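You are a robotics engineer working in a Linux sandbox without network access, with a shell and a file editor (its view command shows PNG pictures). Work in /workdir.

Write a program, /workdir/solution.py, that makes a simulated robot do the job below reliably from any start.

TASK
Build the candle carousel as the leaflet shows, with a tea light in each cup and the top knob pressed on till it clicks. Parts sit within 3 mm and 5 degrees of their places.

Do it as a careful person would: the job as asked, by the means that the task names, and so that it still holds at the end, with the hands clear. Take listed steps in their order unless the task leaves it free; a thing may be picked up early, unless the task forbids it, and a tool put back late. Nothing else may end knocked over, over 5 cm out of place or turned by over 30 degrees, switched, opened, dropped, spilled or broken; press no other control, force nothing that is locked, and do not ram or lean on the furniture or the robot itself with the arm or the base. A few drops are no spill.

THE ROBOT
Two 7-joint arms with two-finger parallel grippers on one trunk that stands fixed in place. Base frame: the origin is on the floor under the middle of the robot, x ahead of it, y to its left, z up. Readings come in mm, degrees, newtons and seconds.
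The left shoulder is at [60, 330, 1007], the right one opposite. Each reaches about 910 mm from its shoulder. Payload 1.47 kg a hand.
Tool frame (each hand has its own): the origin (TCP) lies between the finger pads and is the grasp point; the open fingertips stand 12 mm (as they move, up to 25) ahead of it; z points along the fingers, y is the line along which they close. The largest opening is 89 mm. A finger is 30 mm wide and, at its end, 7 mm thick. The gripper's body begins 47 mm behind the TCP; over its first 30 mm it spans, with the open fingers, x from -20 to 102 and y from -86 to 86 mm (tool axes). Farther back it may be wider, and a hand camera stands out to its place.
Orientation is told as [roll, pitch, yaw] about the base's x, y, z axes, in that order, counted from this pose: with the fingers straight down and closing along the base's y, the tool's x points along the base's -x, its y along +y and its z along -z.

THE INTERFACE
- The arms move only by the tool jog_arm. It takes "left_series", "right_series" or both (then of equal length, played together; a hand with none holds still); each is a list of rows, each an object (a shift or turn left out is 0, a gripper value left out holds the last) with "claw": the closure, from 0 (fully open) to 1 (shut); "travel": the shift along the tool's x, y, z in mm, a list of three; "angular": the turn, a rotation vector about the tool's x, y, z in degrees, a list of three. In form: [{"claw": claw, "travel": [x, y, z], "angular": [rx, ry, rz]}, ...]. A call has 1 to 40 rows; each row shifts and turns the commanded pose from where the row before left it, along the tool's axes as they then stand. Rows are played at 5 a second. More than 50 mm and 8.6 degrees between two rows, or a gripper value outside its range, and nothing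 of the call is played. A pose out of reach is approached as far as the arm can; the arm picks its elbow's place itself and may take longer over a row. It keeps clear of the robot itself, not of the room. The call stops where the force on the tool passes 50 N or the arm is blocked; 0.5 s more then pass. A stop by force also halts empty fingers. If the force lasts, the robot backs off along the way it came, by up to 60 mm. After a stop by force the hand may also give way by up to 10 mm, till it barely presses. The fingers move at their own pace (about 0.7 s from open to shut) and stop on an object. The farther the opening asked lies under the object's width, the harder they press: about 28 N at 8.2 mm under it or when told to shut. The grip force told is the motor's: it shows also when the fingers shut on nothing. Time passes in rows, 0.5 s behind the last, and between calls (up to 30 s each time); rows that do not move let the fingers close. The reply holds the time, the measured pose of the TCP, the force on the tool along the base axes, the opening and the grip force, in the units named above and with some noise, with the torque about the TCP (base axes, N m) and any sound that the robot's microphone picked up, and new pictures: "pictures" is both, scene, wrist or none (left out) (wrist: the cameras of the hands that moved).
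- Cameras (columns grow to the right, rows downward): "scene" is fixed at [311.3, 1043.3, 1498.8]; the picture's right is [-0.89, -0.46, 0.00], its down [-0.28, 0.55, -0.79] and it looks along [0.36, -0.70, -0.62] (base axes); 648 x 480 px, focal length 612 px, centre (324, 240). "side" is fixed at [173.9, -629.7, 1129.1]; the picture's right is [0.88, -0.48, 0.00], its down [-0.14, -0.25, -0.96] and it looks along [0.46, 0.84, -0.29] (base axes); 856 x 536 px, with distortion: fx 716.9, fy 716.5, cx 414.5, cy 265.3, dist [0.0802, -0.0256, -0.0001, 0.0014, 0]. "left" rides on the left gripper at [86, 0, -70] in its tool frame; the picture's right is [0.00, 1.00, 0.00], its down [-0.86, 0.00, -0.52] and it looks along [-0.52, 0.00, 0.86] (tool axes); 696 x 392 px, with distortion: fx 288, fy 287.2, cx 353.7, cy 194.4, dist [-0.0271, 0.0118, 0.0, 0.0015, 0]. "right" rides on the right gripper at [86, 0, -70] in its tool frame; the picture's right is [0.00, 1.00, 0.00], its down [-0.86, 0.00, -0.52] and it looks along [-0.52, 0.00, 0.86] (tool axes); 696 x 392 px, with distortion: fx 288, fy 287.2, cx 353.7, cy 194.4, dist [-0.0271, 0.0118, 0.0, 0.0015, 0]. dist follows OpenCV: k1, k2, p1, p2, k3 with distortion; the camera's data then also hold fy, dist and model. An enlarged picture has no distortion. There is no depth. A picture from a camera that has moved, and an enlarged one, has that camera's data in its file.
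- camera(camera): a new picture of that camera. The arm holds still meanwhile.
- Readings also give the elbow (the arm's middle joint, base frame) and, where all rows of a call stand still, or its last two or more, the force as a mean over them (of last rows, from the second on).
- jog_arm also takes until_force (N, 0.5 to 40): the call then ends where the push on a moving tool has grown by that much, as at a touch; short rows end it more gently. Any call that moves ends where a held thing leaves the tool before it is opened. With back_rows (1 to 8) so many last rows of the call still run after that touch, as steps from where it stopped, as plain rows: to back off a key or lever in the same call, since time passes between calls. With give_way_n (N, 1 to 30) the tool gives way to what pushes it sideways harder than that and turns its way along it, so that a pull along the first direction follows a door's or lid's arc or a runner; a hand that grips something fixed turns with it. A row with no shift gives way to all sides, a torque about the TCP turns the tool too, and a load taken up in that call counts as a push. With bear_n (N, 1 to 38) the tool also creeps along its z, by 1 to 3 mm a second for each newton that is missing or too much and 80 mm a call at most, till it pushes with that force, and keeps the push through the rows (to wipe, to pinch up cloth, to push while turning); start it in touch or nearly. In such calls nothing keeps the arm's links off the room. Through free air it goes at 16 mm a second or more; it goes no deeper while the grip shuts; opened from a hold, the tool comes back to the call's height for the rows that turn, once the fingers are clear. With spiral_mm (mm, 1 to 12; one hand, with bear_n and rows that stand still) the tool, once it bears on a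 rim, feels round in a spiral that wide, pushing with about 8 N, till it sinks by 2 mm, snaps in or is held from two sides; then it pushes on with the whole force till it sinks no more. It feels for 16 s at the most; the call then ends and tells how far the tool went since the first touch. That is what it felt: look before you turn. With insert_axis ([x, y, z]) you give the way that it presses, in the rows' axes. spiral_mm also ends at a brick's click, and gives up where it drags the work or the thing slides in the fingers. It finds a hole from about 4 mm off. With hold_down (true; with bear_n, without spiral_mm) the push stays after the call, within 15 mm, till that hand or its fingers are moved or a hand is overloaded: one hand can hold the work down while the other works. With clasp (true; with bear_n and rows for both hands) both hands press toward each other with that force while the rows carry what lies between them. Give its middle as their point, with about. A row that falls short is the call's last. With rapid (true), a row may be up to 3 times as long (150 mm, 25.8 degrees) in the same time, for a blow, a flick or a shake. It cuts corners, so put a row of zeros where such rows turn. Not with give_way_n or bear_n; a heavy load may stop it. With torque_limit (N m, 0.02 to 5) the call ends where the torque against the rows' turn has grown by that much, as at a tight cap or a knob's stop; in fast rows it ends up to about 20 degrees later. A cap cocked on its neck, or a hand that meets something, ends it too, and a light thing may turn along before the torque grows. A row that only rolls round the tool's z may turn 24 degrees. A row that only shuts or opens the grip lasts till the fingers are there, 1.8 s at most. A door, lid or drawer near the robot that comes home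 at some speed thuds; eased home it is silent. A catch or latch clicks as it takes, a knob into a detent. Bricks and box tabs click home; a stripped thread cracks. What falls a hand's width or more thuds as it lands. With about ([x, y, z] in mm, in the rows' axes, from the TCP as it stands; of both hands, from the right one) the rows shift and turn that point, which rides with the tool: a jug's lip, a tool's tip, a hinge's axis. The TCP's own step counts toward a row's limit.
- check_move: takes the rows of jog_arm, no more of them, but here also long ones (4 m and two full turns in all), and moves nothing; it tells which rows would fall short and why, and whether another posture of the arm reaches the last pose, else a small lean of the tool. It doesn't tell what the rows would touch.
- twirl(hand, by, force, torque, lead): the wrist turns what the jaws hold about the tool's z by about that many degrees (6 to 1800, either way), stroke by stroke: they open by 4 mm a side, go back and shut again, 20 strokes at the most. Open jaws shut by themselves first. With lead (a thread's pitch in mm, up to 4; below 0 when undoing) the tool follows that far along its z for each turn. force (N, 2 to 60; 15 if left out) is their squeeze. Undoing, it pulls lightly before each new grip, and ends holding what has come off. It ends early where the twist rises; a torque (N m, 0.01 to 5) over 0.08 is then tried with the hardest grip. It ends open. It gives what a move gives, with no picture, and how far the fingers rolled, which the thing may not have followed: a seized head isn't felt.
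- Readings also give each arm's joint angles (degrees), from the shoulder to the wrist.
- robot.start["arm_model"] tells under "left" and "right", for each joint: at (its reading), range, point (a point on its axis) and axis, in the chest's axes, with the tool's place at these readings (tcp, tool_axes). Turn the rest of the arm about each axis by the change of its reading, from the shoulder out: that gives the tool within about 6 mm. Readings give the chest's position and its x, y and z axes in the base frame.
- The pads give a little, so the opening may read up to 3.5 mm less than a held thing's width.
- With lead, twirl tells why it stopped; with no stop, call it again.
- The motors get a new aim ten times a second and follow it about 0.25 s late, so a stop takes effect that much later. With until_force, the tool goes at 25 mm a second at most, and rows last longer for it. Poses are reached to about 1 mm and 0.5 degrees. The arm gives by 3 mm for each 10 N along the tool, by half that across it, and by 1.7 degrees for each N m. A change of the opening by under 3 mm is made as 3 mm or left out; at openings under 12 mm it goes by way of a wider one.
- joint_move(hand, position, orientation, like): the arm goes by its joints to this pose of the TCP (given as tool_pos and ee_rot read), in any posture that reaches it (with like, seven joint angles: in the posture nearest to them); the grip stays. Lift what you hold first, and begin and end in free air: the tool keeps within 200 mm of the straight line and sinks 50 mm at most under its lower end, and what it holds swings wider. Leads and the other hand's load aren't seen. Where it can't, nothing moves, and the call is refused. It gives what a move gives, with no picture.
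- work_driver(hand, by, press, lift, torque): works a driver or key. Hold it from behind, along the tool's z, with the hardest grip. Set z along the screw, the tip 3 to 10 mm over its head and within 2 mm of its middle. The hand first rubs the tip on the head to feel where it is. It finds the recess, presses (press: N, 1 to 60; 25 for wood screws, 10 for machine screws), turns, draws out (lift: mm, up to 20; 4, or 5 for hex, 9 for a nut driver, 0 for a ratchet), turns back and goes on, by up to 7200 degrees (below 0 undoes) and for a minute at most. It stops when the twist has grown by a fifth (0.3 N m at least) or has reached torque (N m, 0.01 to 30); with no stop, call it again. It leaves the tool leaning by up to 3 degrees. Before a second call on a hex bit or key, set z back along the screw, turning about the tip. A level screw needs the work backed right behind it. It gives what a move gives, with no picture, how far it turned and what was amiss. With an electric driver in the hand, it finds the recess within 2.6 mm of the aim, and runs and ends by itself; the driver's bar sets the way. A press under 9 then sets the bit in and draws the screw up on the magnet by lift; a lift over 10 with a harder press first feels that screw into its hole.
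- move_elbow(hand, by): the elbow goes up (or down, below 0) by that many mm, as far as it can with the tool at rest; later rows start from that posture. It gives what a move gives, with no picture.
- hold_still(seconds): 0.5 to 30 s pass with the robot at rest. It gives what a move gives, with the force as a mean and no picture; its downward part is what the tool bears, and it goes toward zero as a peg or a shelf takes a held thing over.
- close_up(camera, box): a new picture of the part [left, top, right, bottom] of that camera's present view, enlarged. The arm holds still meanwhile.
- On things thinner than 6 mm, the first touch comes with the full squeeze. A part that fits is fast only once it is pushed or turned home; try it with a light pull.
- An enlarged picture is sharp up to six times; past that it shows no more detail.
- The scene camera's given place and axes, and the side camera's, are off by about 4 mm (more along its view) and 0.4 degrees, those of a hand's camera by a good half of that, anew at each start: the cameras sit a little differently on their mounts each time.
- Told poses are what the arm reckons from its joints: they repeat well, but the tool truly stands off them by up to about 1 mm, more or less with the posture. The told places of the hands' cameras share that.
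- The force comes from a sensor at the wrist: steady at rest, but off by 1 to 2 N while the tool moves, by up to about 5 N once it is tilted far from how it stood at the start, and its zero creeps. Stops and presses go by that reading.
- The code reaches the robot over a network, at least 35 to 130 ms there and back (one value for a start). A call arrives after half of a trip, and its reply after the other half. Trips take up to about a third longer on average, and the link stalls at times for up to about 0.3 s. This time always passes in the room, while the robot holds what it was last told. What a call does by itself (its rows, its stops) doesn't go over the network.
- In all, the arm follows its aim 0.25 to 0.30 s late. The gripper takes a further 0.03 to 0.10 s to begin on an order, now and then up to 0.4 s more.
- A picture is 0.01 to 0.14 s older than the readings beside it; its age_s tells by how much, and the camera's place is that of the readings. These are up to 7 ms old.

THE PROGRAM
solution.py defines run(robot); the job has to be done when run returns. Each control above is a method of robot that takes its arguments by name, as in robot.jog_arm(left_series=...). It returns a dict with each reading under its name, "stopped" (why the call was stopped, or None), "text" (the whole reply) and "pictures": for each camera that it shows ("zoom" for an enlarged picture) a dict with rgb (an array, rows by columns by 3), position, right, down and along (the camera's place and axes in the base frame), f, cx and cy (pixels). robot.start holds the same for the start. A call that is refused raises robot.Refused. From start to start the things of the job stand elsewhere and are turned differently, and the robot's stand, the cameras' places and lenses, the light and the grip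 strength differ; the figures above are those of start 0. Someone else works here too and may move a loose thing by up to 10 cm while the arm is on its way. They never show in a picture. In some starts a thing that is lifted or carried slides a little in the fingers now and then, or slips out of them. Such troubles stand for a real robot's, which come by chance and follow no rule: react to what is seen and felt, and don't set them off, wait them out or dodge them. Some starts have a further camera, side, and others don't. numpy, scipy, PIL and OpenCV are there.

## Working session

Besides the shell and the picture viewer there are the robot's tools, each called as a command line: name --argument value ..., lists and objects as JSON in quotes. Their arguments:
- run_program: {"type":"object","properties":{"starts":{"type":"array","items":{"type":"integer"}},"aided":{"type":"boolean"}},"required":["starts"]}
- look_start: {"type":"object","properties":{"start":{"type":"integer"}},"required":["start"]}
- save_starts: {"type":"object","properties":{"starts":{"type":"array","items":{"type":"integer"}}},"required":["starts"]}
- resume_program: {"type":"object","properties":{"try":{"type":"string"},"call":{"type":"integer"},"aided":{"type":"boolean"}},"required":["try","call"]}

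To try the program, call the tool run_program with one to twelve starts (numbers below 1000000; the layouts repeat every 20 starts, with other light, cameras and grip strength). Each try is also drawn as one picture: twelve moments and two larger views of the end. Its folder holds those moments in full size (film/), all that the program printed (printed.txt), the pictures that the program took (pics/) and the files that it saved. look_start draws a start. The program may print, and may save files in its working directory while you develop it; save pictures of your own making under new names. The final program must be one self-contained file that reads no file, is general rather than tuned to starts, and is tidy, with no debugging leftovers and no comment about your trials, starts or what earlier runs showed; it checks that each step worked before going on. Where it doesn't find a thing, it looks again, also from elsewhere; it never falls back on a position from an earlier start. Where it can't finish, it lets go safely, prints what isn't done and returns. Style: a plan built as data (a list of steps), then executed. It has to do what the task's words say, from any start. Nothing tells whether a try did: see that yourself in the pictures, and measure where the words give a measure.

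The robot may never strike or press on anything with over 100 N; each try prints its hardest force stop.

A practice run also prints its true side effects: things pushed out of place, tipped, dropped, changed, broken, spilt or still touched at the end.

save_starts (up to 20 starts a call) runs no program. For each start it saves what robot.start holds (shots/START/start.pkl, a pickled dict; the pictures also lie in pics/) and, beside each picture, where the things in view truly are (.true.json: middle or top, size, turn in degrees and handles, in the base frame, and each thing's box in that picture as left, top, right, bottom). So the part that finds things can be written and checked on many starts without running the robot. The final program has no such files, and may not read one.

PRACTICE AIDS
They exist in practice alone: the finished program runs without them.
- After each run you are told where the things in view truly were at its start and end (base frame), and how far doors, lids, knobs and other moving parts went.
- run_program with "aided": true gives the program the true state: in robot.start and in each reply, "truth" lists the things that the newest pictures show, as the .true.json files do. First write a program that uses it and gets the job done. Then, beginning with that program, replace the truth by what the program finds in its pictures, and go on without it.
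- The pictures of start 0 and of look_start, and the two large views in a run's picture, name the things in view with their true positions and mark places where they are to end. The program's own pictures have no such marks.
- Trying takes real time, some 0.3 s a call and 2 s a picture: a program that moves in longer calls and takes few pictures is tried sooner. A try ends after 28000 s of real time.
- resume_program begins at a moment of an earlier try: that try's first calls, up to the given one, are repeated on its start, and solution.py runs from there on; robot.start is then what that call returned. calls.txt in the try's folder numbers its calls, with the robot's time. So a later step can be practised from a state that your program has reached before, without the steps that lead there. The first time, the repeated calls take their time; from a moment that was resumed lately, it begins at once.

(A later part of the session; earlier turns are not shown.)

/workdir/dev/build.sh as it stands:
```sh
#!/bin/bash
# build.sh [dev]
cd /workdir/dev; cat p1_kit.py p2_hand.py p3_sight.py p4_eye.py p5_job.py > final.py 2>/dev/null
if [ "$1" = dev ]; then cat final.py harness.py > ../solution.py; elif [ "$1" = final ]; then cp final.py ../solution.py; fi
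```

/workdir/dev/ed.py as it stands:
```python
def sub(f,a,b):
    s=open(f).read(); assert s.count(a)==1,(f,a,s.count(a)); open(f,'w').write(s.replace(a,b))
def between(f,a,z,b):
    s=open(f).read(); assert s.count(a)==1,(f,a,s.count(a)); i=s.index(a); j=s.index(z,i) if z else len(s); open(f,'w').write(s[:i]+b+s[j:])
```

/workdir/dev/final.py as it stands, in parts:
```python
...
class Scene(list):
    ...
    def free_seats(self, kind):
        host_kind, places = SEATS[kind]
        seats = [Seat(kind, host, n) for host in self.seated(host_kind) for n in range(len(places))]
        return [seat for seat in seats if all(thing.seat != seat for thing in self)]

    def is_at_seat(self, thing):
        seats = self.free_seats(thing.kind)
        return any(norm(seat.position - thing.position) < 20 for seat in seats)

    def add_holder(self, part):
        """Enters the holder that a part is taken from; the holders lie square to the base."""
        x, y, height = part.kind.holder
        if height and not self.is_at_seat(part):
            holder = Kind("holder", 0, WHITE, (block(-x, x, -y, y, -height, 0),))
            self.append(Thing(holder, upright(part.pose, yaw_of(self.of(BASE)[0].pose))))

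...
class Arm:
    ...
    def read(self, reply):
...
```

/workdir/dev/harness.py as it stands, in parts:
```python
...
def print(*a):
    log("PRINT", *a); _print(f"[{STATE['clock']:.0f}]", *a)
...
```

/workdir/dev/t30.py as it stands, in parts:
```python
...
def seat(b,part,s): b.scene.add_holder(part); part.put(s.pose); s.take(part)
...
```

```bash
cd /workdir/dev; grep -v "check post\|check tree\|check cup\|check blade\|check knob\|survey \|lower\|grip \|route" ../runs/032_start76/out.txt | sed -n '/INJECTED/,/PICK blade/p' | cut -c1-170
```

```text
[ 492.8 #75] INJECTED
[ 500.1 #89]     see#21 check tea light q=0.45 at [ 617.4 -133.2  729.8] lean 0.5 d [ 3.8 -8.6  3.4 -0.1 -0.4  0. ]
[ 500.1 #97]     see#29 search tea light q=0.72 at [657.9 225.9 745.5] lean 0.1 d [ 1.1 -0.3  1.1 -0.1 -0.  -0. ]
[ 500.1 #98]     see#30 search tea light q=0.0 at [764.8 296.2 744.4] lean 0.0 d [0. 0. 0. 0. 0. 0.]
[ 500.1 #99]     see#31 search tea light q=0.0 at [764.8 210.2 744.4] lean 0.0 d [0. 0. 0. 0. 0. 0.]
[ 500.1 #100]     see#32 search tea light q=0.7 at [689.6 156.3 736.7] lean 42.0 d [  4.8  -1.9  -7.7  40.5 -11.   -4.3]
[ 500.1 #101]     see#33 search tea light q=None at [798.8 226.2 726.4] lean 0.0 d [0. 0. 0. 0. 0. 0.]
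[ 500.1 #102]     see#34 search tea light q=0.16 at [794.8  94.2 726.4] lean 0.0 d [0. 0. 0. 0. 0. 0.]
[ 500.1 #103]     see#35 search tea light q=0.13 at [578.8 530.2 726.4] lean 0.0 d [0. 0. 0. 0. 0. 0.]
[ 500.1 #104]     see#36 search hub q=0.59 at [700.9 638.1 736.1] lean 14.5 d [  2.1   7.9  -2.3 -14.5   1.2   9.8]
[ 549.4 #117]     see#46 check tea light q=0.67 at [ 618.3 -120.4  741.4] lean 0.7 d [ 0.9 12.8 11.6 -0.5  0.4  1.3]
[ 549.4 #118]     see#47 check tea light q=0.8 at [661.7 223.6 749.6] lean 19.7 d [  3.8  -2.2   4.1 -13.9 -13.9   1.3]
[ 549.4 #119]     see#48 check tea light q=0.7 at [690.  157.2 738.3] lean 41.8 d [ 0.4  0.9  1.6 -0.2  0.  -0. ]
[ 549.4 #120]     see#49 check hub q=None at [700.9 638.1 736.1] lean 14.5 d [0. 0. 0. 0. 0. 0.]
[ 549.4 #128]     see#57 search tea light q=0.0 at [766.6 203.6 744.8] lean 0.0 d [0. 0. 0. 0. 0. 0.]
[ 549.4 #129]     see#58 search tea light q=0.16 at [794.6  95.6 726.8] lean 0.0 d [0. 0. 0. 0. 0. 0.]
[ 549.4 #130]     see#59 search tea light q=None at [770.  294.2 741.4] lean 0.1 d [0. 0. 0. 0. 0. 0.]
[ 549.4 #131]     see#60 search tea light q=0.18 at [578.6 531.6 726.8] lean 0.0 d [0. 0. 0. 0. 0. 0.]
[ 549.4 #132]     see#61 search tea light q=0.14 at [694.6 589.6 726.8] lean 0.0 d [0. 0. 0. 0. 0. 0.]
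[ 586.7 #145]     see#71 check tea light q=None at [ 618.3 -120.4  741.4] lean 0.7 d [0. 0. 0. 0. 0. 0.]
[ 586.7 #146]     see#72 check tea light q=0.76 at [660.2 222.4 750.4] lean 19.8 d [-1.5 -1.3  0.8 -0.1  0.  -0. ]
[ 586.7 #147]     see#73 check tea light q=0.66 at [688.6 155.8 737.4] lean 42.0 d [-1.4 -1.4 -0.9  0.3 -0.   0.1]
[ 586.7 #148]     see#74 check hub q=0.67 at [700.1 637.9 735.5] lean 14.8 d [-0.9 -0.2 -0.6 -0.3  0.   0. ]
[ 586.7 #156]     see#82 search tea light q=0.27 at [789.3  96.5 726.4] lean 0.0 d [0. 0. 0. 0. 0. 0.]
[ 586.7 #157]     see#83 search tea light q=0.06 at [805.3 158.5 726.4] lean 0.0 d [0. 0. 0. 0. 0. 0.]
[ 586.7 #158]     see#84 search tea light q=0.07 at [539.3 198.5 726.4] lean 0.0 d [0. 0. 0. 0. 0. 0.]
[ 586.7 #159]     see#85 search tea light q=0.24 at [787.3 118.5 726.4] lean 0.0 d [0. 0. 0. 0. 0. 0.]
[ 586.7 #160]     see#86 search tea light q=0.17 at [715.3 470.5 726.4] lean 0.0 d [0. 0. 0. 0. 0. 0.]
[ 611.6 #173]     see#96 check tea light q=0.6 at [ 617.9 -120.9  741.2] lean 0.7 d [-0.4 -0.5 -0.2  0.  -0.1  0. ]
[ 611.6 #174]     see#97 check tea light q=0.77 at [661.1 223.2 750.6] lean 19.6 d [0.9 0.8 0.1 0.2 0.  0. ]
[ 611.6 #175]     see#98 check tea light q=0.69 at [689.7 156.9 737.6] lean 42.0 d [ 1.1  1.1  0.2 -0.1 -0.  -0. ]
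[ 611.6 #176]     see#99 check hub q=0.6 at [700.6 638.8 736. ] lean 14.5 d [ 0.5  0.9  0.5  0.3 -0.2  0.1]
[ 611.6 #184]     see#107 search tea light q=0.0 at [677.2 296.  741.2] lean 0.2 d [0. 0. 0. 0. 0. 0.]
[ 611.6 #185]     see#108 search tea light q=0.0 at [764.9 206.7 744.6] lean 0.0 d [0. 0. 0. 0. 0. 0.]
[ 611.6 #186]     see#109 search tea light q=0.0 at [762.9 296.7 744.6] lean 0.0 d [0. 0. 0. 0. 0. 0.]
[ 611.6 #187]     see#110 search tea light q=None at [478.9 464.7 726.6] lean 0.0 d [0. 0. 0. 0. 0. 0.]
[ 611.6 #188]     see#111 search tea light q=0.2 at [792.9  96.7 726.6] lean 0.0 d [0. 0. 0. 0. 0. 0.]
[ 611.6 #188] PICK tea light [689.7 156.9 737.6] (16,)
[ 655.4 #192]     see#112 pick tea light q=0.71 at [689.3 156.9 738.7] lean 41.8 d [-0.1  0.4  1.1  0.   0.2  0. ]
[ 659.6 #196]     see#113 pick tea light q=0.69 at [689.4 156.5 738.9] lean 41.7 d [-0.3 -0.2  0.2  0.   0.   0. ]
[ 666.6 #202]     see#114 pick tea light held q=0.63 at [689.4 156.8 782.9] lean 41.4 d [ 0.1 -0.1 -0.9 -0.2  0.4 -0.2]
[ 675.0 #206]     see#115 approach tea light held q=0.68 at [765.9 195.4 774.9] lean 0.1 d [-0.1  0.  -0.1  0.   0.  -0. ]
[ 675.0 #207]     see#116 place cup q=0.64 at [771.1 206.6 739.7] lean 0.2 d [-0.  -1.   0.1  0.1 -0.   0. ] seat-off [ 0.9 -0.4  0.1] lean 0.1 yaw 0.0
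[ 675.0 #207]   INSERT tea light [771.8 208.  774.1  70.3  16.6   0.4] pad 6.2
[ 680.2 #210]   INSERTED tea light
[ 684.0 #214]     see#117 place cup q=0.66 at [771.3 207.3 739.7] lean 0.2 d [ 0.7  0.1  0.1 -0.   0.  -0. ] seat-off [1.1 0.3 0.2] lean 0.1 yaw 0.0
[ 684.0 #215]     see#118 place tea light q=0.71 at [771.6 207.  741.9] lean 1.8 d [-0.2 -0.4  0.7 -0.3  2.   0. ] seat-off [ 0.3 -0.3  0.7] lean 2.0 yaw 0.0
[ 684.0 #215] PICK tea light [661.1 223.2 750.6] (0,)
[ 705.0 #220]     see#119 pick tea light q=0.75 at [661.3 223.2 751.3] lean 19.6 d [0.1 0.1 0.8 0.1 0.1 0. ]
[ 709.3 #224]     see#120 pick tea light q=0.7 at [661.3 223.2 751.4] lean 19.6 d [ 0.   0.   0.   0.1 -0.   0. ]
[ 716.3 #230]     see#121 pick tea light held q=0.73 at [661.  223.5 795.5] lean 19.3 d [-0.6  0.1 -1.1  0.1  0.3  0.1]
[ 728.0 #234]     see#122 approach tea light held q=0.77 at [769.4 297.  775.5] lean 0.2 d [ 0.  -0.   0.1  0.   0.2 -0. ]
[ 728.0 #235]     see#123 place cup q=0.58 at [770.9 297.  739.3] lean 0.2 d [ 1.7 -0.3 -0.5 -0.1  0.  -0. ] seat-off [ 1.7 -0.  -0.5] lean 0.1 yaw 0.0
[ 728.0 #235]   INSERT tea light [771.4 297.1 771.3   9.4   0.5  -0.3] pad 6.2
[ 733.3 #238]   INSERTED tea light
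[ 737.0 #242]     see#124 place cup q=0.78 at [771.1 297.2 739.3] lean 0.1 d [ 0.2  0.2 -0.  -0.   0.  -0. ] seat-off [ 1.9  0.2 -0.5] lean 0.1 yaw -0.0
[ 737.0 #243]     see#125 place tea light q=0.86 at [771.8 297.2 741.6] lean 0.1 d [ 0.7 -0.1  0.8 -0.1  0.2  0. ] seat-off [0.7 0.  0.8] lean 0.2 yaw 0.0
[ 737.0 #243] PICK tea light [ 617.9 -120.9  741.2] (4,)
[ 755.9 #248]     see#126 pick tea light q=0.62 at [ 618.7 -119.9  742.5] lean 0.7 d [-0.1  1.3  1.2 -0.1  0.1 -0. ]
[ 760.1 #252]     see#127 pick tea light q=0.63 at [ 618.8 -120.   742.7] lean 0.8 d [ 0.2 -0.   0.3 -0.1 -0.1  0. ]
[ 767.3 #258]     see#128 pick tea light held q=0.64 at [ 618.4 -120.   787.1] lean 0.9 d [-0.5 -0.1 -0.7 -0.1  0.1 -0. ]
[ 773.2 #261]     see#129 approach tea light held q=0.72 at [668.1 205.  774.3] lean 1.1 d [-0.2  0.  -0.1  0.6  1.  -0. ]
[ 773.2 #262]     see#130 place cup q=0.57 at [681.1 205.4 739.4] lean 0.2 d [ 0.8 -0.6 -0.   0.1  0.   0. ] seat-off [ 0.9 -0.6 -0. ] lean 0.1 yaw 0.0
[ 773.2 #262]   INSERT tea light [682.4 205.3 771.4   4.6   4.7   0.4] pad 5.4
[ 778.4 #265]   INSERTED tea light
[ 782.1 #269]     see#131 place cup q=0.78 at [681.3 205.4 739.6] lean 0.2 d [ 0.3 -0.1  0.2 -0.1 -0.  -0. ] seat-off [ 1.2 -0.7  0.2] lean 0.0 yaw -0.0
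[ 782.1 #270]     see#132 place tea light q=0.86 at [682.  205.3 741.7] lean 0.1 d [ 0.7 -0.1  0.7 -0.3  0.1  0. ] seat-off [ 0.7 -0.   0.7] lean 0.3 yaw -0.0
[ 782.1 #270] PRINT fit tea light 4: no tea light is found that the hand has room to take
[ 793.6 #283]     see#142 check tea light q=0.85 at [681.4 205.  741.9] lean 1.1 d [ 0.3  0.3  1.  -1.1 -0.4 -0. ] seat-off [0.3 0.3 1. ] lean 1.2 yaw -0.0
[ 793.6 #284]     see#143 check tea light q=0.61 at [772.1 296.2 741.4] lean 1.7 d [ 0.7  0.1  0.7  0.4 -1.5  0. ] seat-off [0.7 0.1 0.7] lean 1.6 yaw 0.0
[ 793.6 #285]     see#144 check tea light q=None at [771.1 206.2 741.2] lean 0.2 d [0. 0. 0. 0. 0. 0.] seat-off [0. 0. 0.] lean 0.0 yaw 0.0
[ 793.6 #286]     see#145 check hub q=0.59 at [701.1 637.6 735.3] lean 14.7 d [ 0.5 -1.2 -0.6 -0.1  0.1  0. ]
[ 793.6 #294]     see#153 search tea light q=0.61 at [ 613.7 -124.3  726.8] lean 0.1 d [-0.5 -1.1  0.3 -0.1 -0.  -0. ]
[ 793.6 #294] PICK tea light [ 613.7 -124.3  726.8] (0,)
[ 818.3 #298]     see#154 pick tea light q=0.73 at [ 615.3 -124.   726.8] lean 0.1 d [ 1.   1.2 -0.1 -0.   0.2 -0. ]
[ 822.6 #302]     see#155 pick tea light q=0.69 at [ 615.6 -123.9  726.9] lean 0.2 d [ 0.1  0.3  0.1 -0.   0.1 -0. ]
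[ 829.8 #308]     see#156 pick tea light held q=0.68 at [ 614.5 -123.8  771.8] lean 0.6 d [-0.7 -0.  -0.6  0.1  0.4 -0. ]
[ 838.6 #312]     see#157 approach tea light held q=0.73 at [668.1 297.3 775. ] lean 0.3 d [-0.  -0.  -0.  -0.   0.1 -0. ]
[ 838.6 #313]     see#158 place cup q=0.56 at [680.8 295.5 739.3] lean 0.2 d [ 1.3  0.4 -0.2 -0.   0.  -0. ] seat-off [ 1.3  0.1 -0.2] lean 0.0 yaw -0.0
[ 838.6 #313]   INSERT tea light [681.2 295.4 771.6 -11.2   0.6   0.1] pad 6.6
[ 844.0 #316]   INSERTED tea light
[ 847.8 #320]     see#159 place cup q=0.72 at [681.  296.1 739.6] lean 0.2 d [ 0.1  0.6  0.2 -0.  -0.1 -0. ] seat-off [1.5 0.7 0. ] lean 0.1 yaw 0.0
[ 847.8 #321]     see#160 place tea light q=0.86 at [681.1 295.9 741.6] lean 0.2 d [ 0.1 -0.2  0.6 -0.2  0.3  0. ] seat-off [ 0.1 -0.2  0.6] lean 0.4 yaw -0.0
[ 847.8 #321] PICK hub [701.1 637.6 735.3] (16,)
[ 856.7 #326]     see#161 pick hub q=0.75 at [699.7 639.2 734.6] lean 14.8 d [ 0.7  2.  -0.7 -0.   0.1 -0.1]
[ 861.5 #330]     see#162 pick hub q=0.7 at [699.6 638.9 734.3] lean 15.1 d [-0.3 -0.  -0.4  0.   0.3  0. ]
[ 868.9 #336]     see#163 pick hub held q=0.68 at [700.1 639.1 778.8] lean 15.5 d [ 0.1 -0.  -0.1 -0.1  0.1 -0.1]
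[ 875.8 #339]     see#164 approach hub held q=0.59 at [680.9 274.9 944.5] lean 0.3 d [ 0.1 -0.   0.1 -0.2 -0.   0. ]
[ 875.8 #340]     see#165 place post q=0.76 at [725.6 250.7 745.1] lean 0.0 d [ 0.7  0.5  0.6 -0.2  0.   0. ] seat-off [0.9 0.1 0.6] lean 0.2 yaw 0.0
[ 875.8 #340]   INSERT hub [726.9 250.  921.1 -29.7  16.7   0.3] pad 2.9
[ 885.5 #343]   INSERTED hub
[ 889.2 #347]     see#166 place post q=0.47 at [725.8 250.7 744.8] lean 0.1 d [ 0.1  0.1 -0.3 -0.  -0.1 -0. ] seat-off [1.1 0.1 0.3] lean 0.3 yaw 0.0
[ 889.2 #348]     see#167 place hub q=0.66 at [725.8 250.8 899.1] lean 0.1 d [ 0.2 -0.  -0.7  0.   0.2 -0.1] seat-off [ 0.1 -0.2 -0.7] lean 0.2 yaw -60.1
[ 889.2 #348] PICK blade [711.3 396.2 738.1] (4,)
```

View /workdir/runs/032_start76/film.png

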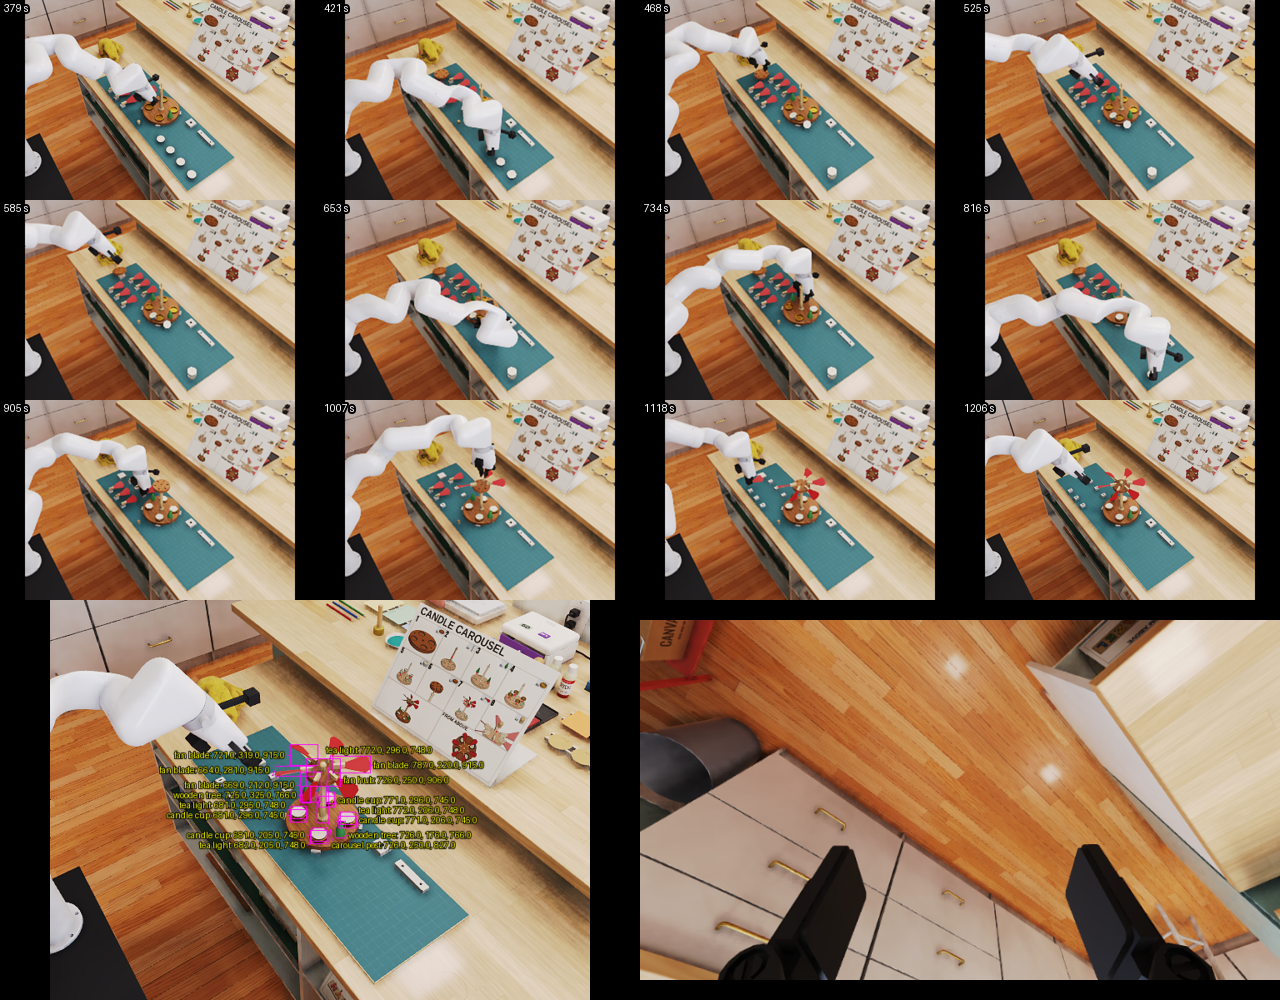

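```bash
cd /workdir/dev; grep -n "is_at_seat" p?_*.py; cat > e3.py <<'E'
from ed import *
between('p1_kit.py','    def is_at_seat(self, thing):','    def add_holder','')
sub('p1_kit.py','''        if height and not self.is_at_seat(part):
''','''        seats = self.free_seats(part.kind)
        if height and all(norm(seat.position - part.position) > 20 for seat in seats):
''')
E
python e3.py; ./build.sh dev; awk 'length>100' p?_*.py; python -m pyflakes final.py 2>&1 | head; python - <<'E'
import re,ast
s=open('final.py').read(); t=ast.parse(s)
names=[n.name for n in ast.walk(t) if isinstance(n,(ast.FunctionDef,ast.ClassDef))]+[x.id for n in ast.walk(t) if isinstance(n,(ast.Assign,ast.AnnAssign)) for tt in (n.targets if isinstance(n,ast.Assign) else [n.target]) for x in ast.walk(tt) if isinstance(x,ast.Name)]
print([n for n in set(names) if len(re.findall(r'\b'+n+r'\b',s))<2])
E
mkdir -p keep/v33; cp p?_*.py keep/v33/
```

```text
p1_kit.py:349:    def is_at_seat(self, thing):
p1_kit.py:356:        if height and not self.is_at_seat(part):
python3.13: No module named pyflakes
['run', '__str__']
```

run_program --starts '[88,89,90,91,92,93,94,95,96,97,98,99]'

```text
start 88: the program ran to its end; ended at 949 s after 625 calls; force stops 0; side effects: none; picture: runs/033_start88/film.png
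truly, at the start (base frame, mm): carousel post middle [795.0, 95.0, 823.0], turned -90.0 degrees; wooden tree middle [795.0, 17.0, 760.0], turned -90.0 degrees; wooden tree middle [795.0, -47.0, 760.0], turned -90.0 degrees; candle cup middle [705.0, 100.0, 732.0], turned -90.0 degrees; tea light middle [615.0, 100.0, 734.0], turned -90.0 degrees; candle cup middle [705.0, 25.0, 732.0], turned -90.0 degrees; tea light middle [615.0, 25.0, 734.0], turned -90.0 degrees; candle cup middle [705.0, -50.0, 732.0], turned -90.0 degrees; tea light middle [615.0, -50.0, 734.0], turned -90.0 degrees; candle cup middle [705.0, -125.0, 732.0], turned -90.0 degrees; tea light middle [615.0, -125.0, 734.0], turned -90.0 degrees; fan hub middle [695.0, 605.0, 745.0], turned -90.0 degrees; fan blade middle [618.0, 395.0, 742.0], turned 0.0 degrees; fan blade middle [618.0, 463.0, 742.0], turned 0.0 degrees; fan blade middle [618.0, 531.0, 742.0], turned 0.0 degrees; fan blade middle [748.0, 395.0, 742.0], turned 0.0 degrees
truly, at the end (base frame, mm): carousel post middle [726.0, 250.0, 827.0], turned -79.0 degrees; wooden tree middle [725.0, 176.0, 766.0], turned -52.0 degrees; wooden tree middle [726.0, 324.0, 766.0], turned -79.0 degrees; candle cup middle [771.0, 205.0, 745.0], turned 31.0 degrees; tea light middle [771.0, 205.0, 748.0], turned 3.0 degrees; candle cup middle [771.0, 295.0, 745.0], turned -55.0 degrees; tea light middle [772.0, 295.0, 748.0], turned -49.0 degrees; candle cup middle [681.0, 205.0, 745.0], turned -67.0 degrees; tea light middle [682.0, 205.0, 748.0], turned -40.0 degrees; candle cup middle [681.0, 296.0, 745.0], turned -39.0 degrees; tea light middle [682.0, 295.0, 748.0], turned -63.0 degrees; fan hub middle [726.0, 250.0, 906.0], turned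 -145.0 degrees; fan blade middle [664.0, 279.0, 915.0], turned 155.0 degrees; fan blade middle [670.0, 211.0, 915.0], turned -145.0 degrees; fan blade middle [720.0, 318.0, 915.0], turned 95.0 degrees; fan blade middle [788.0, 221.0, 915.0], turned -25.0 degrees
[307] fit cup 3: the cup is not between the fingers
[949] The carousel is built, and its knob has clicked.

start 89: the program ran to its end; ended at 971 s after 634 calls; force stops 0; side effects: none; picture: runs/033_start89/film.png
truly, at the start (base frame, mm): carousel post middle [795.0, 95.0, 823.0], turned -90.0 degrees; wooden tree middle [795.0, 17.0, 760.0], turned -90.0 degrees; wooden tree middle [795.0, -47.0, 760.0], turned -90.0 degrees; candle cup middle [705.0, 100.0, 732.0], turned -90.0 degrees; tea light middle [615.0, 100.0, 734.0], turned -90.0 degrees; candle cup middle [705.0, 25.0, 732.0], turned -90.0 degrees; tea light middle [615.0, 25.0, 734.0], turned -90.0 degrees; candle cup middle [705.0, -50.0, 732.0], turned -90.0 degrees; tea light middle [615.0, -50.0, 734.0], turned -90.0 degrees; candle cup middle [705.0, -125.0, 732.0], turned -90.0 degrees; tea light middle [615.0, -125.0, 734.0], turned -90.0 degrees; fan hub middle [695.0, 605.0, 745.0], turned -90.0 degrees; fan blade middle [618.0, 395.0, 742.0], turned 0.0 degrees; fan blade middle [618.0, 463.0, 742.0], turned 0.0 degrees; fan blade middle [618.0, 531.0, 742.0], turned 0.0 degrees; fan blade middle [748.0, 395.0, 742.0], turned 0.0 degrees
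truly, at the end (base frame, mm): carousel post middle [725.0, 250.0, 827.0], turned -79.0 degrees; wooden tree middle [725.0, 176.0, 766.0], turned -56.0 degrees; wooden tree middle [725.0, 324.0, 766.0], turned -90.0 degrees; candle cup middle [771.0, 205.0, 745.0], turned 27.0 degrees; tea light middle [771.0, 205.0, 748.0], turned 3.0 degrees; candle cup middle [771.0, 295.0, 745.0], turned -55.0 degrees; tea light middle [771.0, 294.0, 748.0], turned -147.0 degrees; candle cup middle [681.0, 205.0, 745.0], turned -63.0 degrees; tea light middle [681.0, 205.0, 748.0], turned -40.0 degrees; candle cup middle [680.0, 294.0, 745.0], turned -64.0 degrees; tea light middle [681.0, 294.0, 748.0], turned -58.0 degrees; fan hub middle [725.0, 250.0, 906.0], turned -149.0 degrees; fan blade middle [665.0, 283.0, 915.0], turned 151.0 degrees; fan blade middle [666.0, 215.0, 915.0], turned -149.0 degrees; fan blade middle [724.0, 318.0, 915.0], turned 91.0 degrees; fan blade middle [785.0, 217.0, 915.0], turned -29.0 degrees
[365] fit cup 4: the cup is not between the fingers
[971] The carousel is built, and its knob has clicked.

start 90: the program ran to its end; ended at 880 s after 590 calls; force stops 0; side effects: none; picture: runs/033_start90/film.png
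truly, at the start (base frame, mm): carousel post middle [795.0, 95.0, 823.0], turned -90.0 degrees; wooden tree middle [795.0, 17.0, 760.0], turned -90.0 degrees; wooden tree middle [795.0, -47.0, 760.0], turned -90.0 degrees; candle cup middle [705.0, 100.0, 732.0], turned -90.0 degrees; tea light middle [615.0, 100.0, 734.0], turned -90.0 degrees; candle cup middle [705.0, 25.0, 732.0], turned -90.0 degrees; tea light middle [615.0, 25.0, 734.0], turned -90.0 degrees; candle cup middle [705.0, -50.0, 732.0], turned -90.0 degrees; tea light middle [615.0, -50.0, 734.0], turned -90.0 degrees; candle cup middle [705.0, -125.0, 732.0], turned -90.0 degrees; tea light middle [615.0, -125.0, 734.0], turned -90.0 degrees; fan hub middle [695.0, 605.0, 745.0], turned -90.0 degrees; fan blade middle [618.0, 395.0, 742.0], turned 0.0 degrees; fan blade middle [618.0, 463.0, 742.0], turned 0.0 degrees; fan blade middle [618.0, 531.0, 742.0], turned 0.0 degrees; fan blade middle [748.0, 395.0, 742.0], turned 0.0 degrees
truly, at the end (base frame, mm): carousel post middle [726.0, 250.0, 827.0], turned -80.0 degrees; wooden tree middle [725.0, 176.0, 766.0], turned -52.0 degrees; wooden tree middle [726.0, 324.0, 766.0], turned -83.0 degrees; candle cup middle [771.0, 204.0, 745.0], turned 28.0 degrees; tea light middle [771.0, 204.0, 748.0], turned 3.0 degrees; candle cup middle [772.0, 295.0, 745.0], turned -63.0 degrees; tea light middle [772.0, 295.0, 748.0], turned -49.0 degrees; candle cup middle [681.0, 205.0, 745.0], turned -63.0 degrees; tea light middle [681.0, 206.0, 748.0], turned -41.0 degrees; candle cup middle [681.0, 295.0, 745.0], turned -32.0 degrees; tea light middle [682.0, 295.0, 748.0], turned -68.0 degrees; fan hub middle [726.0, 250.0, 906.0], turned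 -147.0 degrees; fan blade middle [665.0, 282.0, 915.0], turned 153.0 degrees; fan blade middle [668.0, 213.0, 915.0], turned -147.0 degrees; fan blade middle [723.0, 319.0, 915.0], turned 93.0 degrees; fan blade middle [787.0, 219.0, 915.0], turned -27.0 degrees
[880] The carousel is built, and its knob has clicked.

start 91: the program ran to its end; ended at 853 s after 595 calls; force stops 0; side effects: none; picture: runs/033_start91/film.png
truly, at the start (base frame, mm): carousel post middle [795.0, 95.0, 823.0], turned -90.0 degrees; wooden tree middle [795.0, 17.0, 760.0], turned -90.0 degrees; wooden tree middle [795.0, -47.0, 760.0], turned -90.0 degrees; candle cup middle [705.0, 100.0, 732.0], turned -90.0 degrees; tea light middle [615.0, 100.0, 734.0], turned -90.0 degrees; candle cup middle [705.0, 25.0, 732.0], turned -90.0 degrees; tea light middle [615.0, 25.0, 734.0], turned -90.0 degrees; candle cup middle [705.0, -50.0, 732.0], turned -90.0 degrees; tea light middle [615.0, -50.0, 734.0], turned -90.0 degrees; candle cup middle [705.0, -125.0, 732.0], turned -90.0 degrees; tea light middle [615.0, -125.0, 734.0], turned -90.0 degrees; fan hub middle [695.0, 605.0, 745.0], turned -90.0 degrees; fan blade middle [618.0, 395.0, 742.0], turned 0.0 degrees; fan blade middle [618.0, 463.0, 742.0], turned 0.0 degrees; fan blade middle [618.0, 531.0, 742.0], turned 0.0 degrees; fan blade middle [748.0, 395.0, 742.0], turned 0.0 degrees
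truly, at the end (base frame, mm): carousel post middle [725.0, 251.0, 827.0], turned -79.0 degrees; wooden tree middle [725.0, 176.0, 766.0], turned -53.0 degrees; wooden tree middle [725.0, 325.0, 766.0], turned -83.0 degrees; candle cup middle [771.0, 205.0, 745.0], turned 27.0 degrees; tea light middle [771.0, 206.0, 748.0], turned 3.0 degrees; candle cup middle [771.0, 296.0, 745.0], turned -56.0 degrees; tea light middle [772.0, 296.0, 748.0], turned -48.0 degrees; candle cup middle [681.0, 205.0, 745.0], turned -63.0 degrees; tea light middle [681.0, 205.0, 748.0], turned -40.0 degrees; candle cup middle [681.0, 296.0, 745.0], turned -38.0 degrees; tea light middle [682.0, 296.0, 748.0], turned -57.0 degrees; fan hub middle [726.0, 250.0, 906.0], turned -149.0 degrees; fan blade middle [666.0, 283.0, 915.0], turned 151.0 degrees; fan blade middle [667.0, 215.0, 915.0], turned -149.0 degrees; fan blade middle [724.0, 319.0, 915.0], turned 91.0 degrees; fan blade middle [785.0, 217.0, 915.0], turned -29.0 degrees
[853] The carousel is built, and its knob has clicked.

start 92: the program ran to its end; ended at 889 s after 590 calls; force stops 0; side effects: none; picture: runs/033_start92/film.png
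truly, at the start (base frame, mm): carousel post middle [795.0, 95.0, 823.0], turned -90.0 degrees; wooden tree middle [795.0, 17.0, 760.0], turned -90.0 degrees; wooden tree middle [795.0, -47.0, 760.0], turned -90.0 degrees; candle cup middle [705.0, 100.0, 732.0], turned -90.0 degrees; tea light middle [615.0, 100.0, 734.0], turned -90.0 degrees; candle cup middle [705.0, 25.0, 732.0], turned -90.0 degrees; tea light middle [615.0, 25.0, 734.0], turned -90.0 degrees; candle cup middle [705.0, -50.0, 732.0], turned -90.0 degrees; tea light middle [615.0, -50.0, 734.0], turned -90.0 degrees; candle cup middle [705.0, -125.0, 732.0], turned -90.0 degrees; tea light middle [615.0, -125.0, 734.0], turned -90.0 degrees; fan hub middle [695.0, 605.0, 745.0], turned -90.0 degrees; fan blade middle [618.0, 395.0, 742.0], turned 0.0 degrees; fan blade middle [618.0, 463.0, 742.0], turned 0.0 degrees; fan blade middle [618.0, 531.0, 742.0], turned 0.0 degrees; fan blade middle [748.0, 395.0, 742.0], turned 0.0 degrees
truly, at the end (base frame, mm): carousel post middle [725.0, 250.0, 827.0], turned -80.0 degrees; wooden tree middle [725.0, 176.0, 766.0], turned -52.0 degrees; wooden tree middle [726.0, 324.0, 766.0], turned -83.0 degrees; candle cup middle [771.0, 204.0, 745.0], turned 31.0 degrees; tea light middle [771.0, 205.0, 748.0], turned 2.0 degrees; candle cup middle [771.0, 295.0, 745.0], turned -55.0 degrees; tea light middle [771.0, 294.0, 748.0], turned -144.0 degrees; candle cup middle [681.0, 205.0, 745.0], turned -63.0 degrees; tea light middle [681.0, 205.0, 748.0], turned -40.0 degrees; candle cup middle [681.0, 296.0, 745.0], turned -39.0 degrees; tea light middle [682.0, 295.0, 748.0], turned -57.0 degrees; fan hub middle [726.0, 250.0, 906.0], turned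 -151.0 degrees; fan blade middle [667.0, 285.0, 915.0], turned 149.0 degrees; fan blade middle [666.0, 216.0, 915.0], turned -151.0 degrees; fan blade middle [727.0, 318.0, 915.0], turned 89.0 degrees; fan blade middle [784.0, 215.0, 915.0], turned -31.0 degrees
[889] The carousel is built, and its knob has clicked.

start 93: the program ran to its end; ended at 937 s after 610 calls; force stops 0; side effects: none; picture: runs/033_start93/film.png
truly, at the start (base frame, mm): carousel post middle [795.0, 95.0, 823.0], turned -90.0 degrees; wooden tree middle [795.0, 17.0, 760.0], turned -90.0 degrees; wooden tree middle [795.0, -47.0, 760.0], turned -90.0 degrees; candle cup middle [705.0, 100.0, 732.0], turned -90.0 degrees; tea light middle [615.0, 100.0, 734.0], turned -90.0 degrees; candle cup middle [705.0, 25.0, 732.0], turned -90.0 degrees; tea light middle [615.0, 25.0, 734.0], turned -90.0 degrees; candle cup middle [705.0, -50.0, 732.0], turned -90.0 degrees; tea light middle [615.0, -50.0, 734.0], turned -90.0 degrees; candle cup middle [705.0, -125.0, 732.0], turned -90.0 degrees; tea light middle [615.0, -125.0, 734.0], turned -90.0 degrees; fan hub middle [695.0, 605.0, 745.0], turned -90.0 degrees; fan blade middle [618.0, 395.0, 742.0], turned 0.0 degrees; fan blade middle [618.0, 463.0, 742.0], turned 0.0 degrees; fan blade middle [618.0, 531.0, 742.0], turned 0.0 degrees; fan blade middle [748.0, 395.0, 742.0], turned 0.0 degrees
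truly, at the end (base frame, mm): carousel post middle [725.0, 250.0, 827.0], turned -79.0 degrees; wooden tree middle [725.0, 176.0, 766.0], turned -52.0 degrees; wooden tree middle [726.0, 324.0, 766.0], turned -83.0 degrees; candle cup middle [771.0, 205.0, 745.0], turned 31.0 degrees; tea light middle [772.0, 206.0, 748.0], turned 7.0 degrees; candle cup middle [771.0, 295.0, 745.0], turned -55.0 degrees; tea light middle [771.0, 294.0, 748.0], turned -145.0 degrees; candle cup middle [681.0, 205.0, 745.0], turned -63.0 degrees; tea light middle [681.0, 205.0, 748.0], turned -40.0 degrees; candle cup middle [681.0, 295.0, 745.0], turned -38.0 degrees; tea light middle [681.0, 295.0, 748.0], turned -73.0 degrees; fan hub middle [725.0, 250.0, 906.0], turned -147.0 degrees; fan blade middle [665.0, 281.0, 915.0], turned 153.0 degrees; fan blade middle [668.0, 213.0, 915.0], turned -147.0 degrees; fan blade middle [722.0, 318.0, 915.0], turned 93.0 degrees; fan blade middle [786.0, 218.0, 915.0], turned -27.0 degrees
[937] The carousel is built, and its knob has clicked.

start 94: the program ran to its end; ended at 911 s after 625 calls; force stops 0; side effects: none; picture: runs/033_start94/film.png
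truly, at the start (base frame, mm): carousel post middle [795.0, 95.0, 823.0], turned -90.0 degrees; wooden tree middle [795.0, 17.0, 760.0], turned -90.0 degrees; wooden tree middle [795.0, -47.0, 760.0], turned -90.0 degrees; candle cup middle [705.0, 100.0, 732.0], turned -90.0 degrees; tea light middle [615.0, 100.0, 734.0], turned -90.0 degrees; candle cup middle [705.0, 25.0, 732.0], turned -90.0 degrees; tea light middle [615.0, 25.0, 734.0], turned -90.0 degrees; candle cup middle [705.0, -50.0, 732.0], turned -90.0 degrees; tea light middle [615.0, -50.0, 734.0], turned -90.0 degrees; candle cup middle [705.0, -125.0, 732.0], turned -90.0 degrees; tea light middle [615.0, -125.0, 734.0], turned -90.0 degrees; fan hub middle [695.0, 605.0, 745.0], turned -90.0 degrees; fan blade middle [618.0, 395.0, 742.0], turned 0.0 degrees; fan blade middle [618.0, 463.0, 742.0], turned 0.0 degrees; fan blade middle [618.0, 531.0, 742.0], turned 0.0 degrees; fan blade middle [748.0, 395.0, 742.0], turned 0.0 degrees
truly, at the end (base frame, mm): carousel post middle [725.0, 250.0, 827.0], turned -78.0 degrees; wooden tree middle [725.0, 176.0, 766.0], turned -52.0 degrees; wooden tree middle [725.0, 324.0, 766.0], turned -83.0 degrees; candle cup middle [771.0, 205.0, 745.0], turned 27.0 degrees; tea light middle [772.0, 205.0, 748.0], turned 3.0 degrees; candle cup middle [771.0, 295.0, 745.0], turned -56.0 degrees; tea light middle [771.0, 294.0, 748.0], turned -147.0 degrees; candle cup middle [681.0, 205.0, 745.0], turned -63.0 degrees; tea light middle [681.0, 205.0, 748.0], turned -36.0 degrees; candle cup middle [680.0, 295.0, 745.0], turned -38.0 degrees; tea light middle [681.0, 295.0, 748.0], turned -56.0 degrees; fan hub middle [725.0, 250.0, 906.0], turned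 -145.0 degrees; fan blade middle [663.0, 278.0, 915.0], turned 155.0 degrees; fan blade middle [669.0, 210.0, 915.0], turned -145.0 degrees; fan blade middle [719.0, 318.0, 915.0], turned 95.0 degrees; fan blade middle [788.0, 222.0, 915.0], turned -25.0 degrees
[835] fit knob 1: the knob is not between the fingers
[911] The carousel is built, and its knob has clicked.

start 95: the program ran to its end; ended at 940 s after 629 calls; force stops 0; side effects: none; picture: runs/033_start95/film.png
truly, at the start (base frame, mm): carousel post middle [795.0, 95.0, 823.0], turned -90.0 degrees; wooden tree middle [795.0, 17.0, 760.0], turned -90.0 degrees; wooden tree middle [795.0, -47.0, 760.0], turned -90.0 degrees; candle cup middle [705.0, 100.0, 732.0], turned -90.0 degrees; tea light middle [615.0, 100.0, 734.0], turned -90.0 degrees; candle cup middle [705.0, 25.0, 732.0], turned -90.0 degrees; tea light middle [615.0, 25.0, 734.0], turned -90.0 degrees; candle cup middle [705.0, -50.0, 732.0], turned -90.0 degrees; tea light middle [615.0, -50.0, 734.0], turned -90.0 degrees; candle cup middle [705.0, -125.0, 732.0], turned -90.0 degrees; tea light middle [615.0, -125.0, 734.0], turned -90.0 degrees; fan hub middle [695.0, 605.0, 745.0], turned -90.0 degrees; fan blade middle [618.0, 395.0, 742.0], turned 0.0 degrees; fan blade middle [618.0, 463.0, 742.0], turned 0.0 degrees; fan blade middle [618.0, 531.0, 742.0], turned 0.0 degrees; fan blade middle [748.0, 395.0, 742.0], turned 0.0 degrees
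truly, at the end (base frame, mm): carousel post middle [725.0, 250.0, 827.0], turned -79.0 degrees; wooden tree middle [726.0, 176.0, 766.0], turned -52.0 degrees; wooden tree middle [725.0, 324.0, 766.0], turned -88.0 degrees; candle cup middle [771.0, 205.0, 745.0], turned 31.0 degrees; tea light middle [771.0, 205.0, 748.0], turned 6.0 degrees; candle cup middle [771.0, 295.0, 745.0], turned -57.0 degrees; tea light middle [772.0, 295.0, 748.0], turned -61.0 degrees; candle cup middle [681.0, 205.0, 745.0], turned -63.0 degrees; tea light middle [681.0, 205.0, 748.0], turned -40.0 degrees; candle cup middle [680.0, 295.0, 745.0], turned -38.0 degrees; tea light middle [681.0, 295.0, 748.0], turned -65.0 degrees; fan hub middle [725.0, 250.0, 906.0], turned -149.0 degrees; fan blade middle [666.0, 283.0, 915.0], turned 151.0 degrees; fan blade middle [667.0, 215.0, 915.0], turned -149.0 degrees; fan blade middle [725.0, 319.0, 915.0], turned 91.0 degrees; fan blade middle [785.0, 217.0, 915.0], turned -29.0 degrees
[436] fit tea light 2: the tea light is not between the fingers
[940] The carousel is built, and its knob has clicked.

start 96: the program ran to its end; ended at 870 s after 588 calls; force stops 0; side effects: none; picture: runs/033_start96/film.png
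truly, at the start (base frame, mm): carousel post middle [795.0, 95.0, 823.0], turned -90.0 degrees; wooden tree middle [795.0, 17.0, 760.0], turned -90.0 degrees; wooden tree middle [795.0, -47.0, 760.0], turned -90.0 degrees; candle cup middle [705.0, 100.0, 732.0], turned -90.0 degrees; tea light middle [615.0, 100.0, 734.0], turned -90.0 degrees; candle cup middle [705.0, 25.0, 732.0], turned -90.0 degrees; tea light middle [615.0, 25.0, 734.0], turned -90.0 degrees; candle cup middle [705.0, -50.0, 732.0], turned -90.0 degrees; tea light middle [615.0, -50.0, 734.0], turned -90.0 degrees; candle cup middle [705.0, -125.0, 732.0], turned -90.0 degrees; tea light middle [615.0, -125.0, 734.0], turned -90.0 degrees; fan hub middle [695.0, 605.0, 745.0], turned -90.0 degrees; fan blade middle [618.0, 395.0, 742.0], turned 0.0 degrees; fan blade middle [618.0, 463.0, 742.0], turned 0.0 degrees; fan blade middle [618.0, 531.0, 742.0], turned 0.0 degrees; fan blade middle [748.0, 395.0, 742.0], turned 0.0 degrees
truly, at the end (base frame, mm): carousel post middle [725.0, 249.0, 827.0], turned -80.0 degrees; wooden tree middle [725.0, 175.0, 766.0], turned -45.0 degrees; wooden tree middle [725.0, 323.0, 766.0], turned -86.0 degrees; candle cup middle [771.0, 204.0, 745.0], turned 31.0 degrees; tea light middle [771.0, 204.0, 748.0], turned 3.0 degrees; candle cup middle [771.0, 294.0, 745.0], turned -56.0 degrees; tea light middle [771.0, 293.0, 748.0], turned -144.0 degrees; candle cup middle [680.0, 204.0, 745.0], turned -63.0 degrees; tea light middle [681.0, 204.0, 748.0], turned -43.0 degrees; candle cup middle [681.0, 294.0, 745.0], turned -35.0 degrees; tea light middle [681.0, 294.0, 748.0], turned -56.0 degrees; fan hub middle [725.0, 249.0, 906.0], turned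 -149.0 degrees; fan blade middle [665.0, 282.0, 915.0], turned 151.0 degrees; fan blade middle [667.0, 214.0, 915.0], turned -149.0 degrees; fan blade middle [724.0, 318.0, 915.0], turned 91.0 degrees; fan blade middle [785.0, 216.0, 915.0], turned -29.0 degrees
[870] The carousel is built, and its knob has clicked.

start 97: the program ran to its end; ended at 885 s after 592 calls; force stops 0; side effects: none; picture: runs/033_start97/film.png
truly, at the start (base frame, mm): carousel post middle [795.0, 95.0, 823.0], turned -90.0 degrees; wooden tree middle [795.0, 17.0, 760.0], turned -90.0 degrees; wooden tree middle [795.0, -47.0, 760.0], turned -90.0 degrees; candle cup middle [705.0, 100.0, 732.0], turned -90.0 degrees; tea light middle [615.0, 100.0, 734.0], turned -90.0 degrees; candle cup middle [705.0, 25.0, 732.0], turned -90.0 degrees; tea light middle [615.0, 25.0, 734.0], turned -90.0 degrees; candle cup middle [705.0, -50.0, 732.0], turned -90.0 degrees; tea light middle [615.0, -50.0, 734.0], turned -90.0 degrees; candle cup middle [705.0, -125.0, 732.0], turned -90.0 degrees; tea light middle [615.0, -125.0, 734.0], turned -90.0 degrees; fan hub middle [695.0, 605.0, 745.0], turned -90.0 degrees; fan blade middle [618.0, 395.0, 742.0], turned 0.0 degrees; fan blade middle [618.0, 463.0, 742.0], turned 0.0 degrees; fan blade middle [618.0, 531.0, 742.0], turned 0.0 degrees; fan blade middle [748.0, 395.0, 742.0], turned 0.0 degrees
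truly, at the end (base frame, mm): carousel post middle [725.0, 251.0, 827.0], turned -79.0 degrees; wooden tree middle [725.0, 177.0, 766.0], turned -52.0 degrees; wooden tree middle [725.0, 325.0, 766.0], turned -83.0 degrees; candle cup middle [770.0, 205.0, 745.0], turned 30.0 degrees; tea light middle [771.0, 206.0, 748.0], turned 3.0 degrees; candle cup middle [770.0, 296.0, 745.0], turned -62.0 degrees; tea light middle [770.0, 295.0, 748.0], turned -144.0 degrees; candle cup middle [681.0, 206.0, 745.0], turned -63.0 degrees; tea light middle [681.0, 206.0, 748.0], turned -44.0 degrees; candle cup middle [681.0, 296.0, 745.0], turned -40.0 degrees; tea light middle [681.0, 296.0, 748.0], turned -64.0 degrees; fan hub middle [725.0, 250.0, 906.0], turned -148.0 degrees; fan blade middle [665.0, 283.0, 915.0], turned 152.0 degrees; fan blade middle [667.0, 214.0, 915.0], turned -148.0 degrees; fan blade middle [723.0, 319.0, 915.0], turned 92.0 degrees; fan blade middle [786.0, 218.0, 915.0], turned -28.0 degrees
[885] The carousel is built, and its knob has clicked.

start 98: the program ran to its end; ended at 471 s after 341 calls; force stops 0; side effects: none; picture: runs/033_start98/film.png
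truly, at the start (base frame, mm): carousel post middle [795.0, 95.0, 823.0], turned -90.0 degrees; wooden tree middle [795.0, 17.0, 760.0], turned -90.0 degrees; wooden tree middle [795.0, -47.0, 760.0], turned -90.0 degrees; candle cup middle [705.0, 100.0, 732.0], turned -90.0 degrees; tea light middle [615.0, 100.0, 734.0], turned -90.0 degrees; candle cup middle [705.0, 25.0, 732.0], turned -90.0 degrees; tea light middle [615.0, 25.0, 734.0], turned -90.0 degrees; candle cup middle [705.0, -50.0, 732.0], turned -90.0 degrees; tea light middle [615.0, -50.0, 734.0], turned -90.0 degrees; candle cup middle [705.0, -125.0, 732.0], turned -90.0 degrees; tea light middle [615.0, -125.0, 734.0], turned -90.0 degrees; fan hub middle [695.0, 605.0, 745.0], turned -90.0 degrees; fan blade middle [618.0, 395.0, 742.0], turned 0.0 degrees; fan blade middle [618.0, 463.0, 742.0], turned 0.0 degrees; fan blade middle [618.0, 531.0, 742.0], turned 0.0 degrees; fan blade middle [748.0, 395.0, 742.0], turned 0.0 degrees
truly, at the end (base frame, mm): carousel post middle [725.0, 250.0, 827.0], turned -80.0 degrees; wooden tree middle [726.0, 176.0, 766.0], turned -56.0 degrees; wooden tree middle [726.0, 325.0, 766.0], turned -80.0 degrees; candle cup middle [771.0, 205.0, 745.0], turned 35.0 degrees; tea light middle [615.0, 100.0, 734.0], turned -90.0 degrees; candle cup middle [771.0, 295.0, 745.0], turned -56.0 degrees; tea light middle [615.0, 25.0, 734.0], turned -90.0 degrees; candle cup middle [681.0, 205.0, 745.0], turned -63.0 degrees; tea light middle [615.0, -50.0, 734.0], turned -90.0 degrees; candle cup middle [800.0, -134.0, 732.0], turned -94.0 degrees; tea light middle [615.0, -125.0, 734.0], turned -90.0 degrees; fan hub middle [695.0, 605.0, 745.0], turned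 -90.0 degrees; fan blade middle [618.0, 395.0, 742.0], turned 0.0 degrees; fan blade middle [618.0, 463.0, 742.0], turned 0.0 degrees; fan blade middle [618.0, 531.0, 742.0], turned 0.0 degrees; fan blade middle [748.0, 395.0, 742.0], turned 0.0 degrees
[356] fit cup 4: the cup is not between the fingers
[362] fit cup 4: no cup is found that the hand has room to take
[386] fit cup 4: no cup is found that the hand has room to take
[407] fit cup 4: no cup is found that the hand has room to take
[430] fit cup 4: no cup is found that the hand has room to take
[451] fit cup 4: no cup is found that the hand has room to take
[451] Not done: fit cup 4, fit tea light 1, fit tea light 2, fit tea light 3, fit tea light 4, fit hub 1, fit blade 1, fit blade 2, fit blade 3, fit blade 4, fit blade 5, fit blade 6, fit knob 1, press knob 1, inspect, withdraw

start 99: the program ran to its end; ended at 915 s after 594 calls; force stops 0; side effects: none; picture: runs/033_start99/film.png
truly, at the start (base frame, mm): carousel post middle [795.0, 95.0, 823.0], turned -90.0 degrees; wooden tree middle [795.0, 17.0, 760.0], turned -90.0 degrees; wooden tree middle [795.0, -47.0, 760.0], turned -90.0 degrees; candle cup middle [705.0, 100.0, 732.0], turned -90.0 degrees; tea light middle [615.0, 100.0, 734.0], turned -90.0 degrees; candle cup middle [705.0, 25.0, 732.0], turned -90.0 degrees; tea light middle [615.0, 25.0, 734.0], turned -90.0 degrees; candle cup middle [705.0, -50.0, 732.0], turned -90.0 degrees; tea light middle [615.0, -50.0, 734.0], turned -90.0 degrees; candle cup middle [705.0, -125.0, 732.0], turned -90.0 degrees; tea light middle [615.0, -125.0, 734.0], turned -90.0 degrees; fan hub middle [695.0, 605.0, 745.0], turned -90.0 degrees; fan blade middle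 [618.0, 395.0, 742.0], turned 0.0 degrees; fan blade middle [618.0, 463.0, 742.0], turned 0.0 degrees; fan blade middle [618.0, 531.0, 742.0], turned 0.0 degrees; fan blade middle [748.0, 395.0, 742.0], turned 0.0 degrees
truly, at the end (base frame, mm): carousel post middle [726.0, 250.0, 827.0], turned -80.0 degrees; wooden tree middle [726.0, 176.0, 766.0], turned -52.0 degrees; wooden tree middle [726.0, 324.0, 766.0], turned -83.0 degrees; candle cup middle [771.0, 205.0, 745.0], turned 31.0 degrees; tea light middle [772.0, 205.0, 748.0], turned 2.0 degrees; candle cup middle [772.0, 295.0, 745.0], turned -48.0 degrees; tea light middle [772.0, 295.0, 748.0], turned -48.0 degrees; candle cup middle [681.0, 205.0, 745.0], turned -53.0 degrees; tea light middle [681.0, 206.0, 748.0], turned -40.0 degrees; candle cup middle [681.0, 295.0, 745.0], turned -38.0 degrees; tea light middle [682.0, 295.0, 748.0], turned -64.0 degrees; fan hub middle [726.0, 250.0, 906.0], turned -148.0 degrees; fan blade middle [665.0, 282.0, 915.0], turned 152.0 degrees; fan blade middle [668.0, 213.0, 915.0], turned -148.0 degrees; fan blade middle [723.0, 318.0, 915.0], turned 92.0 degrees; fan blade middle [786.0, 218.0, 915.0], turned -28.0 degrees
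[914] The carousel is built, and its knob has clicked.
```

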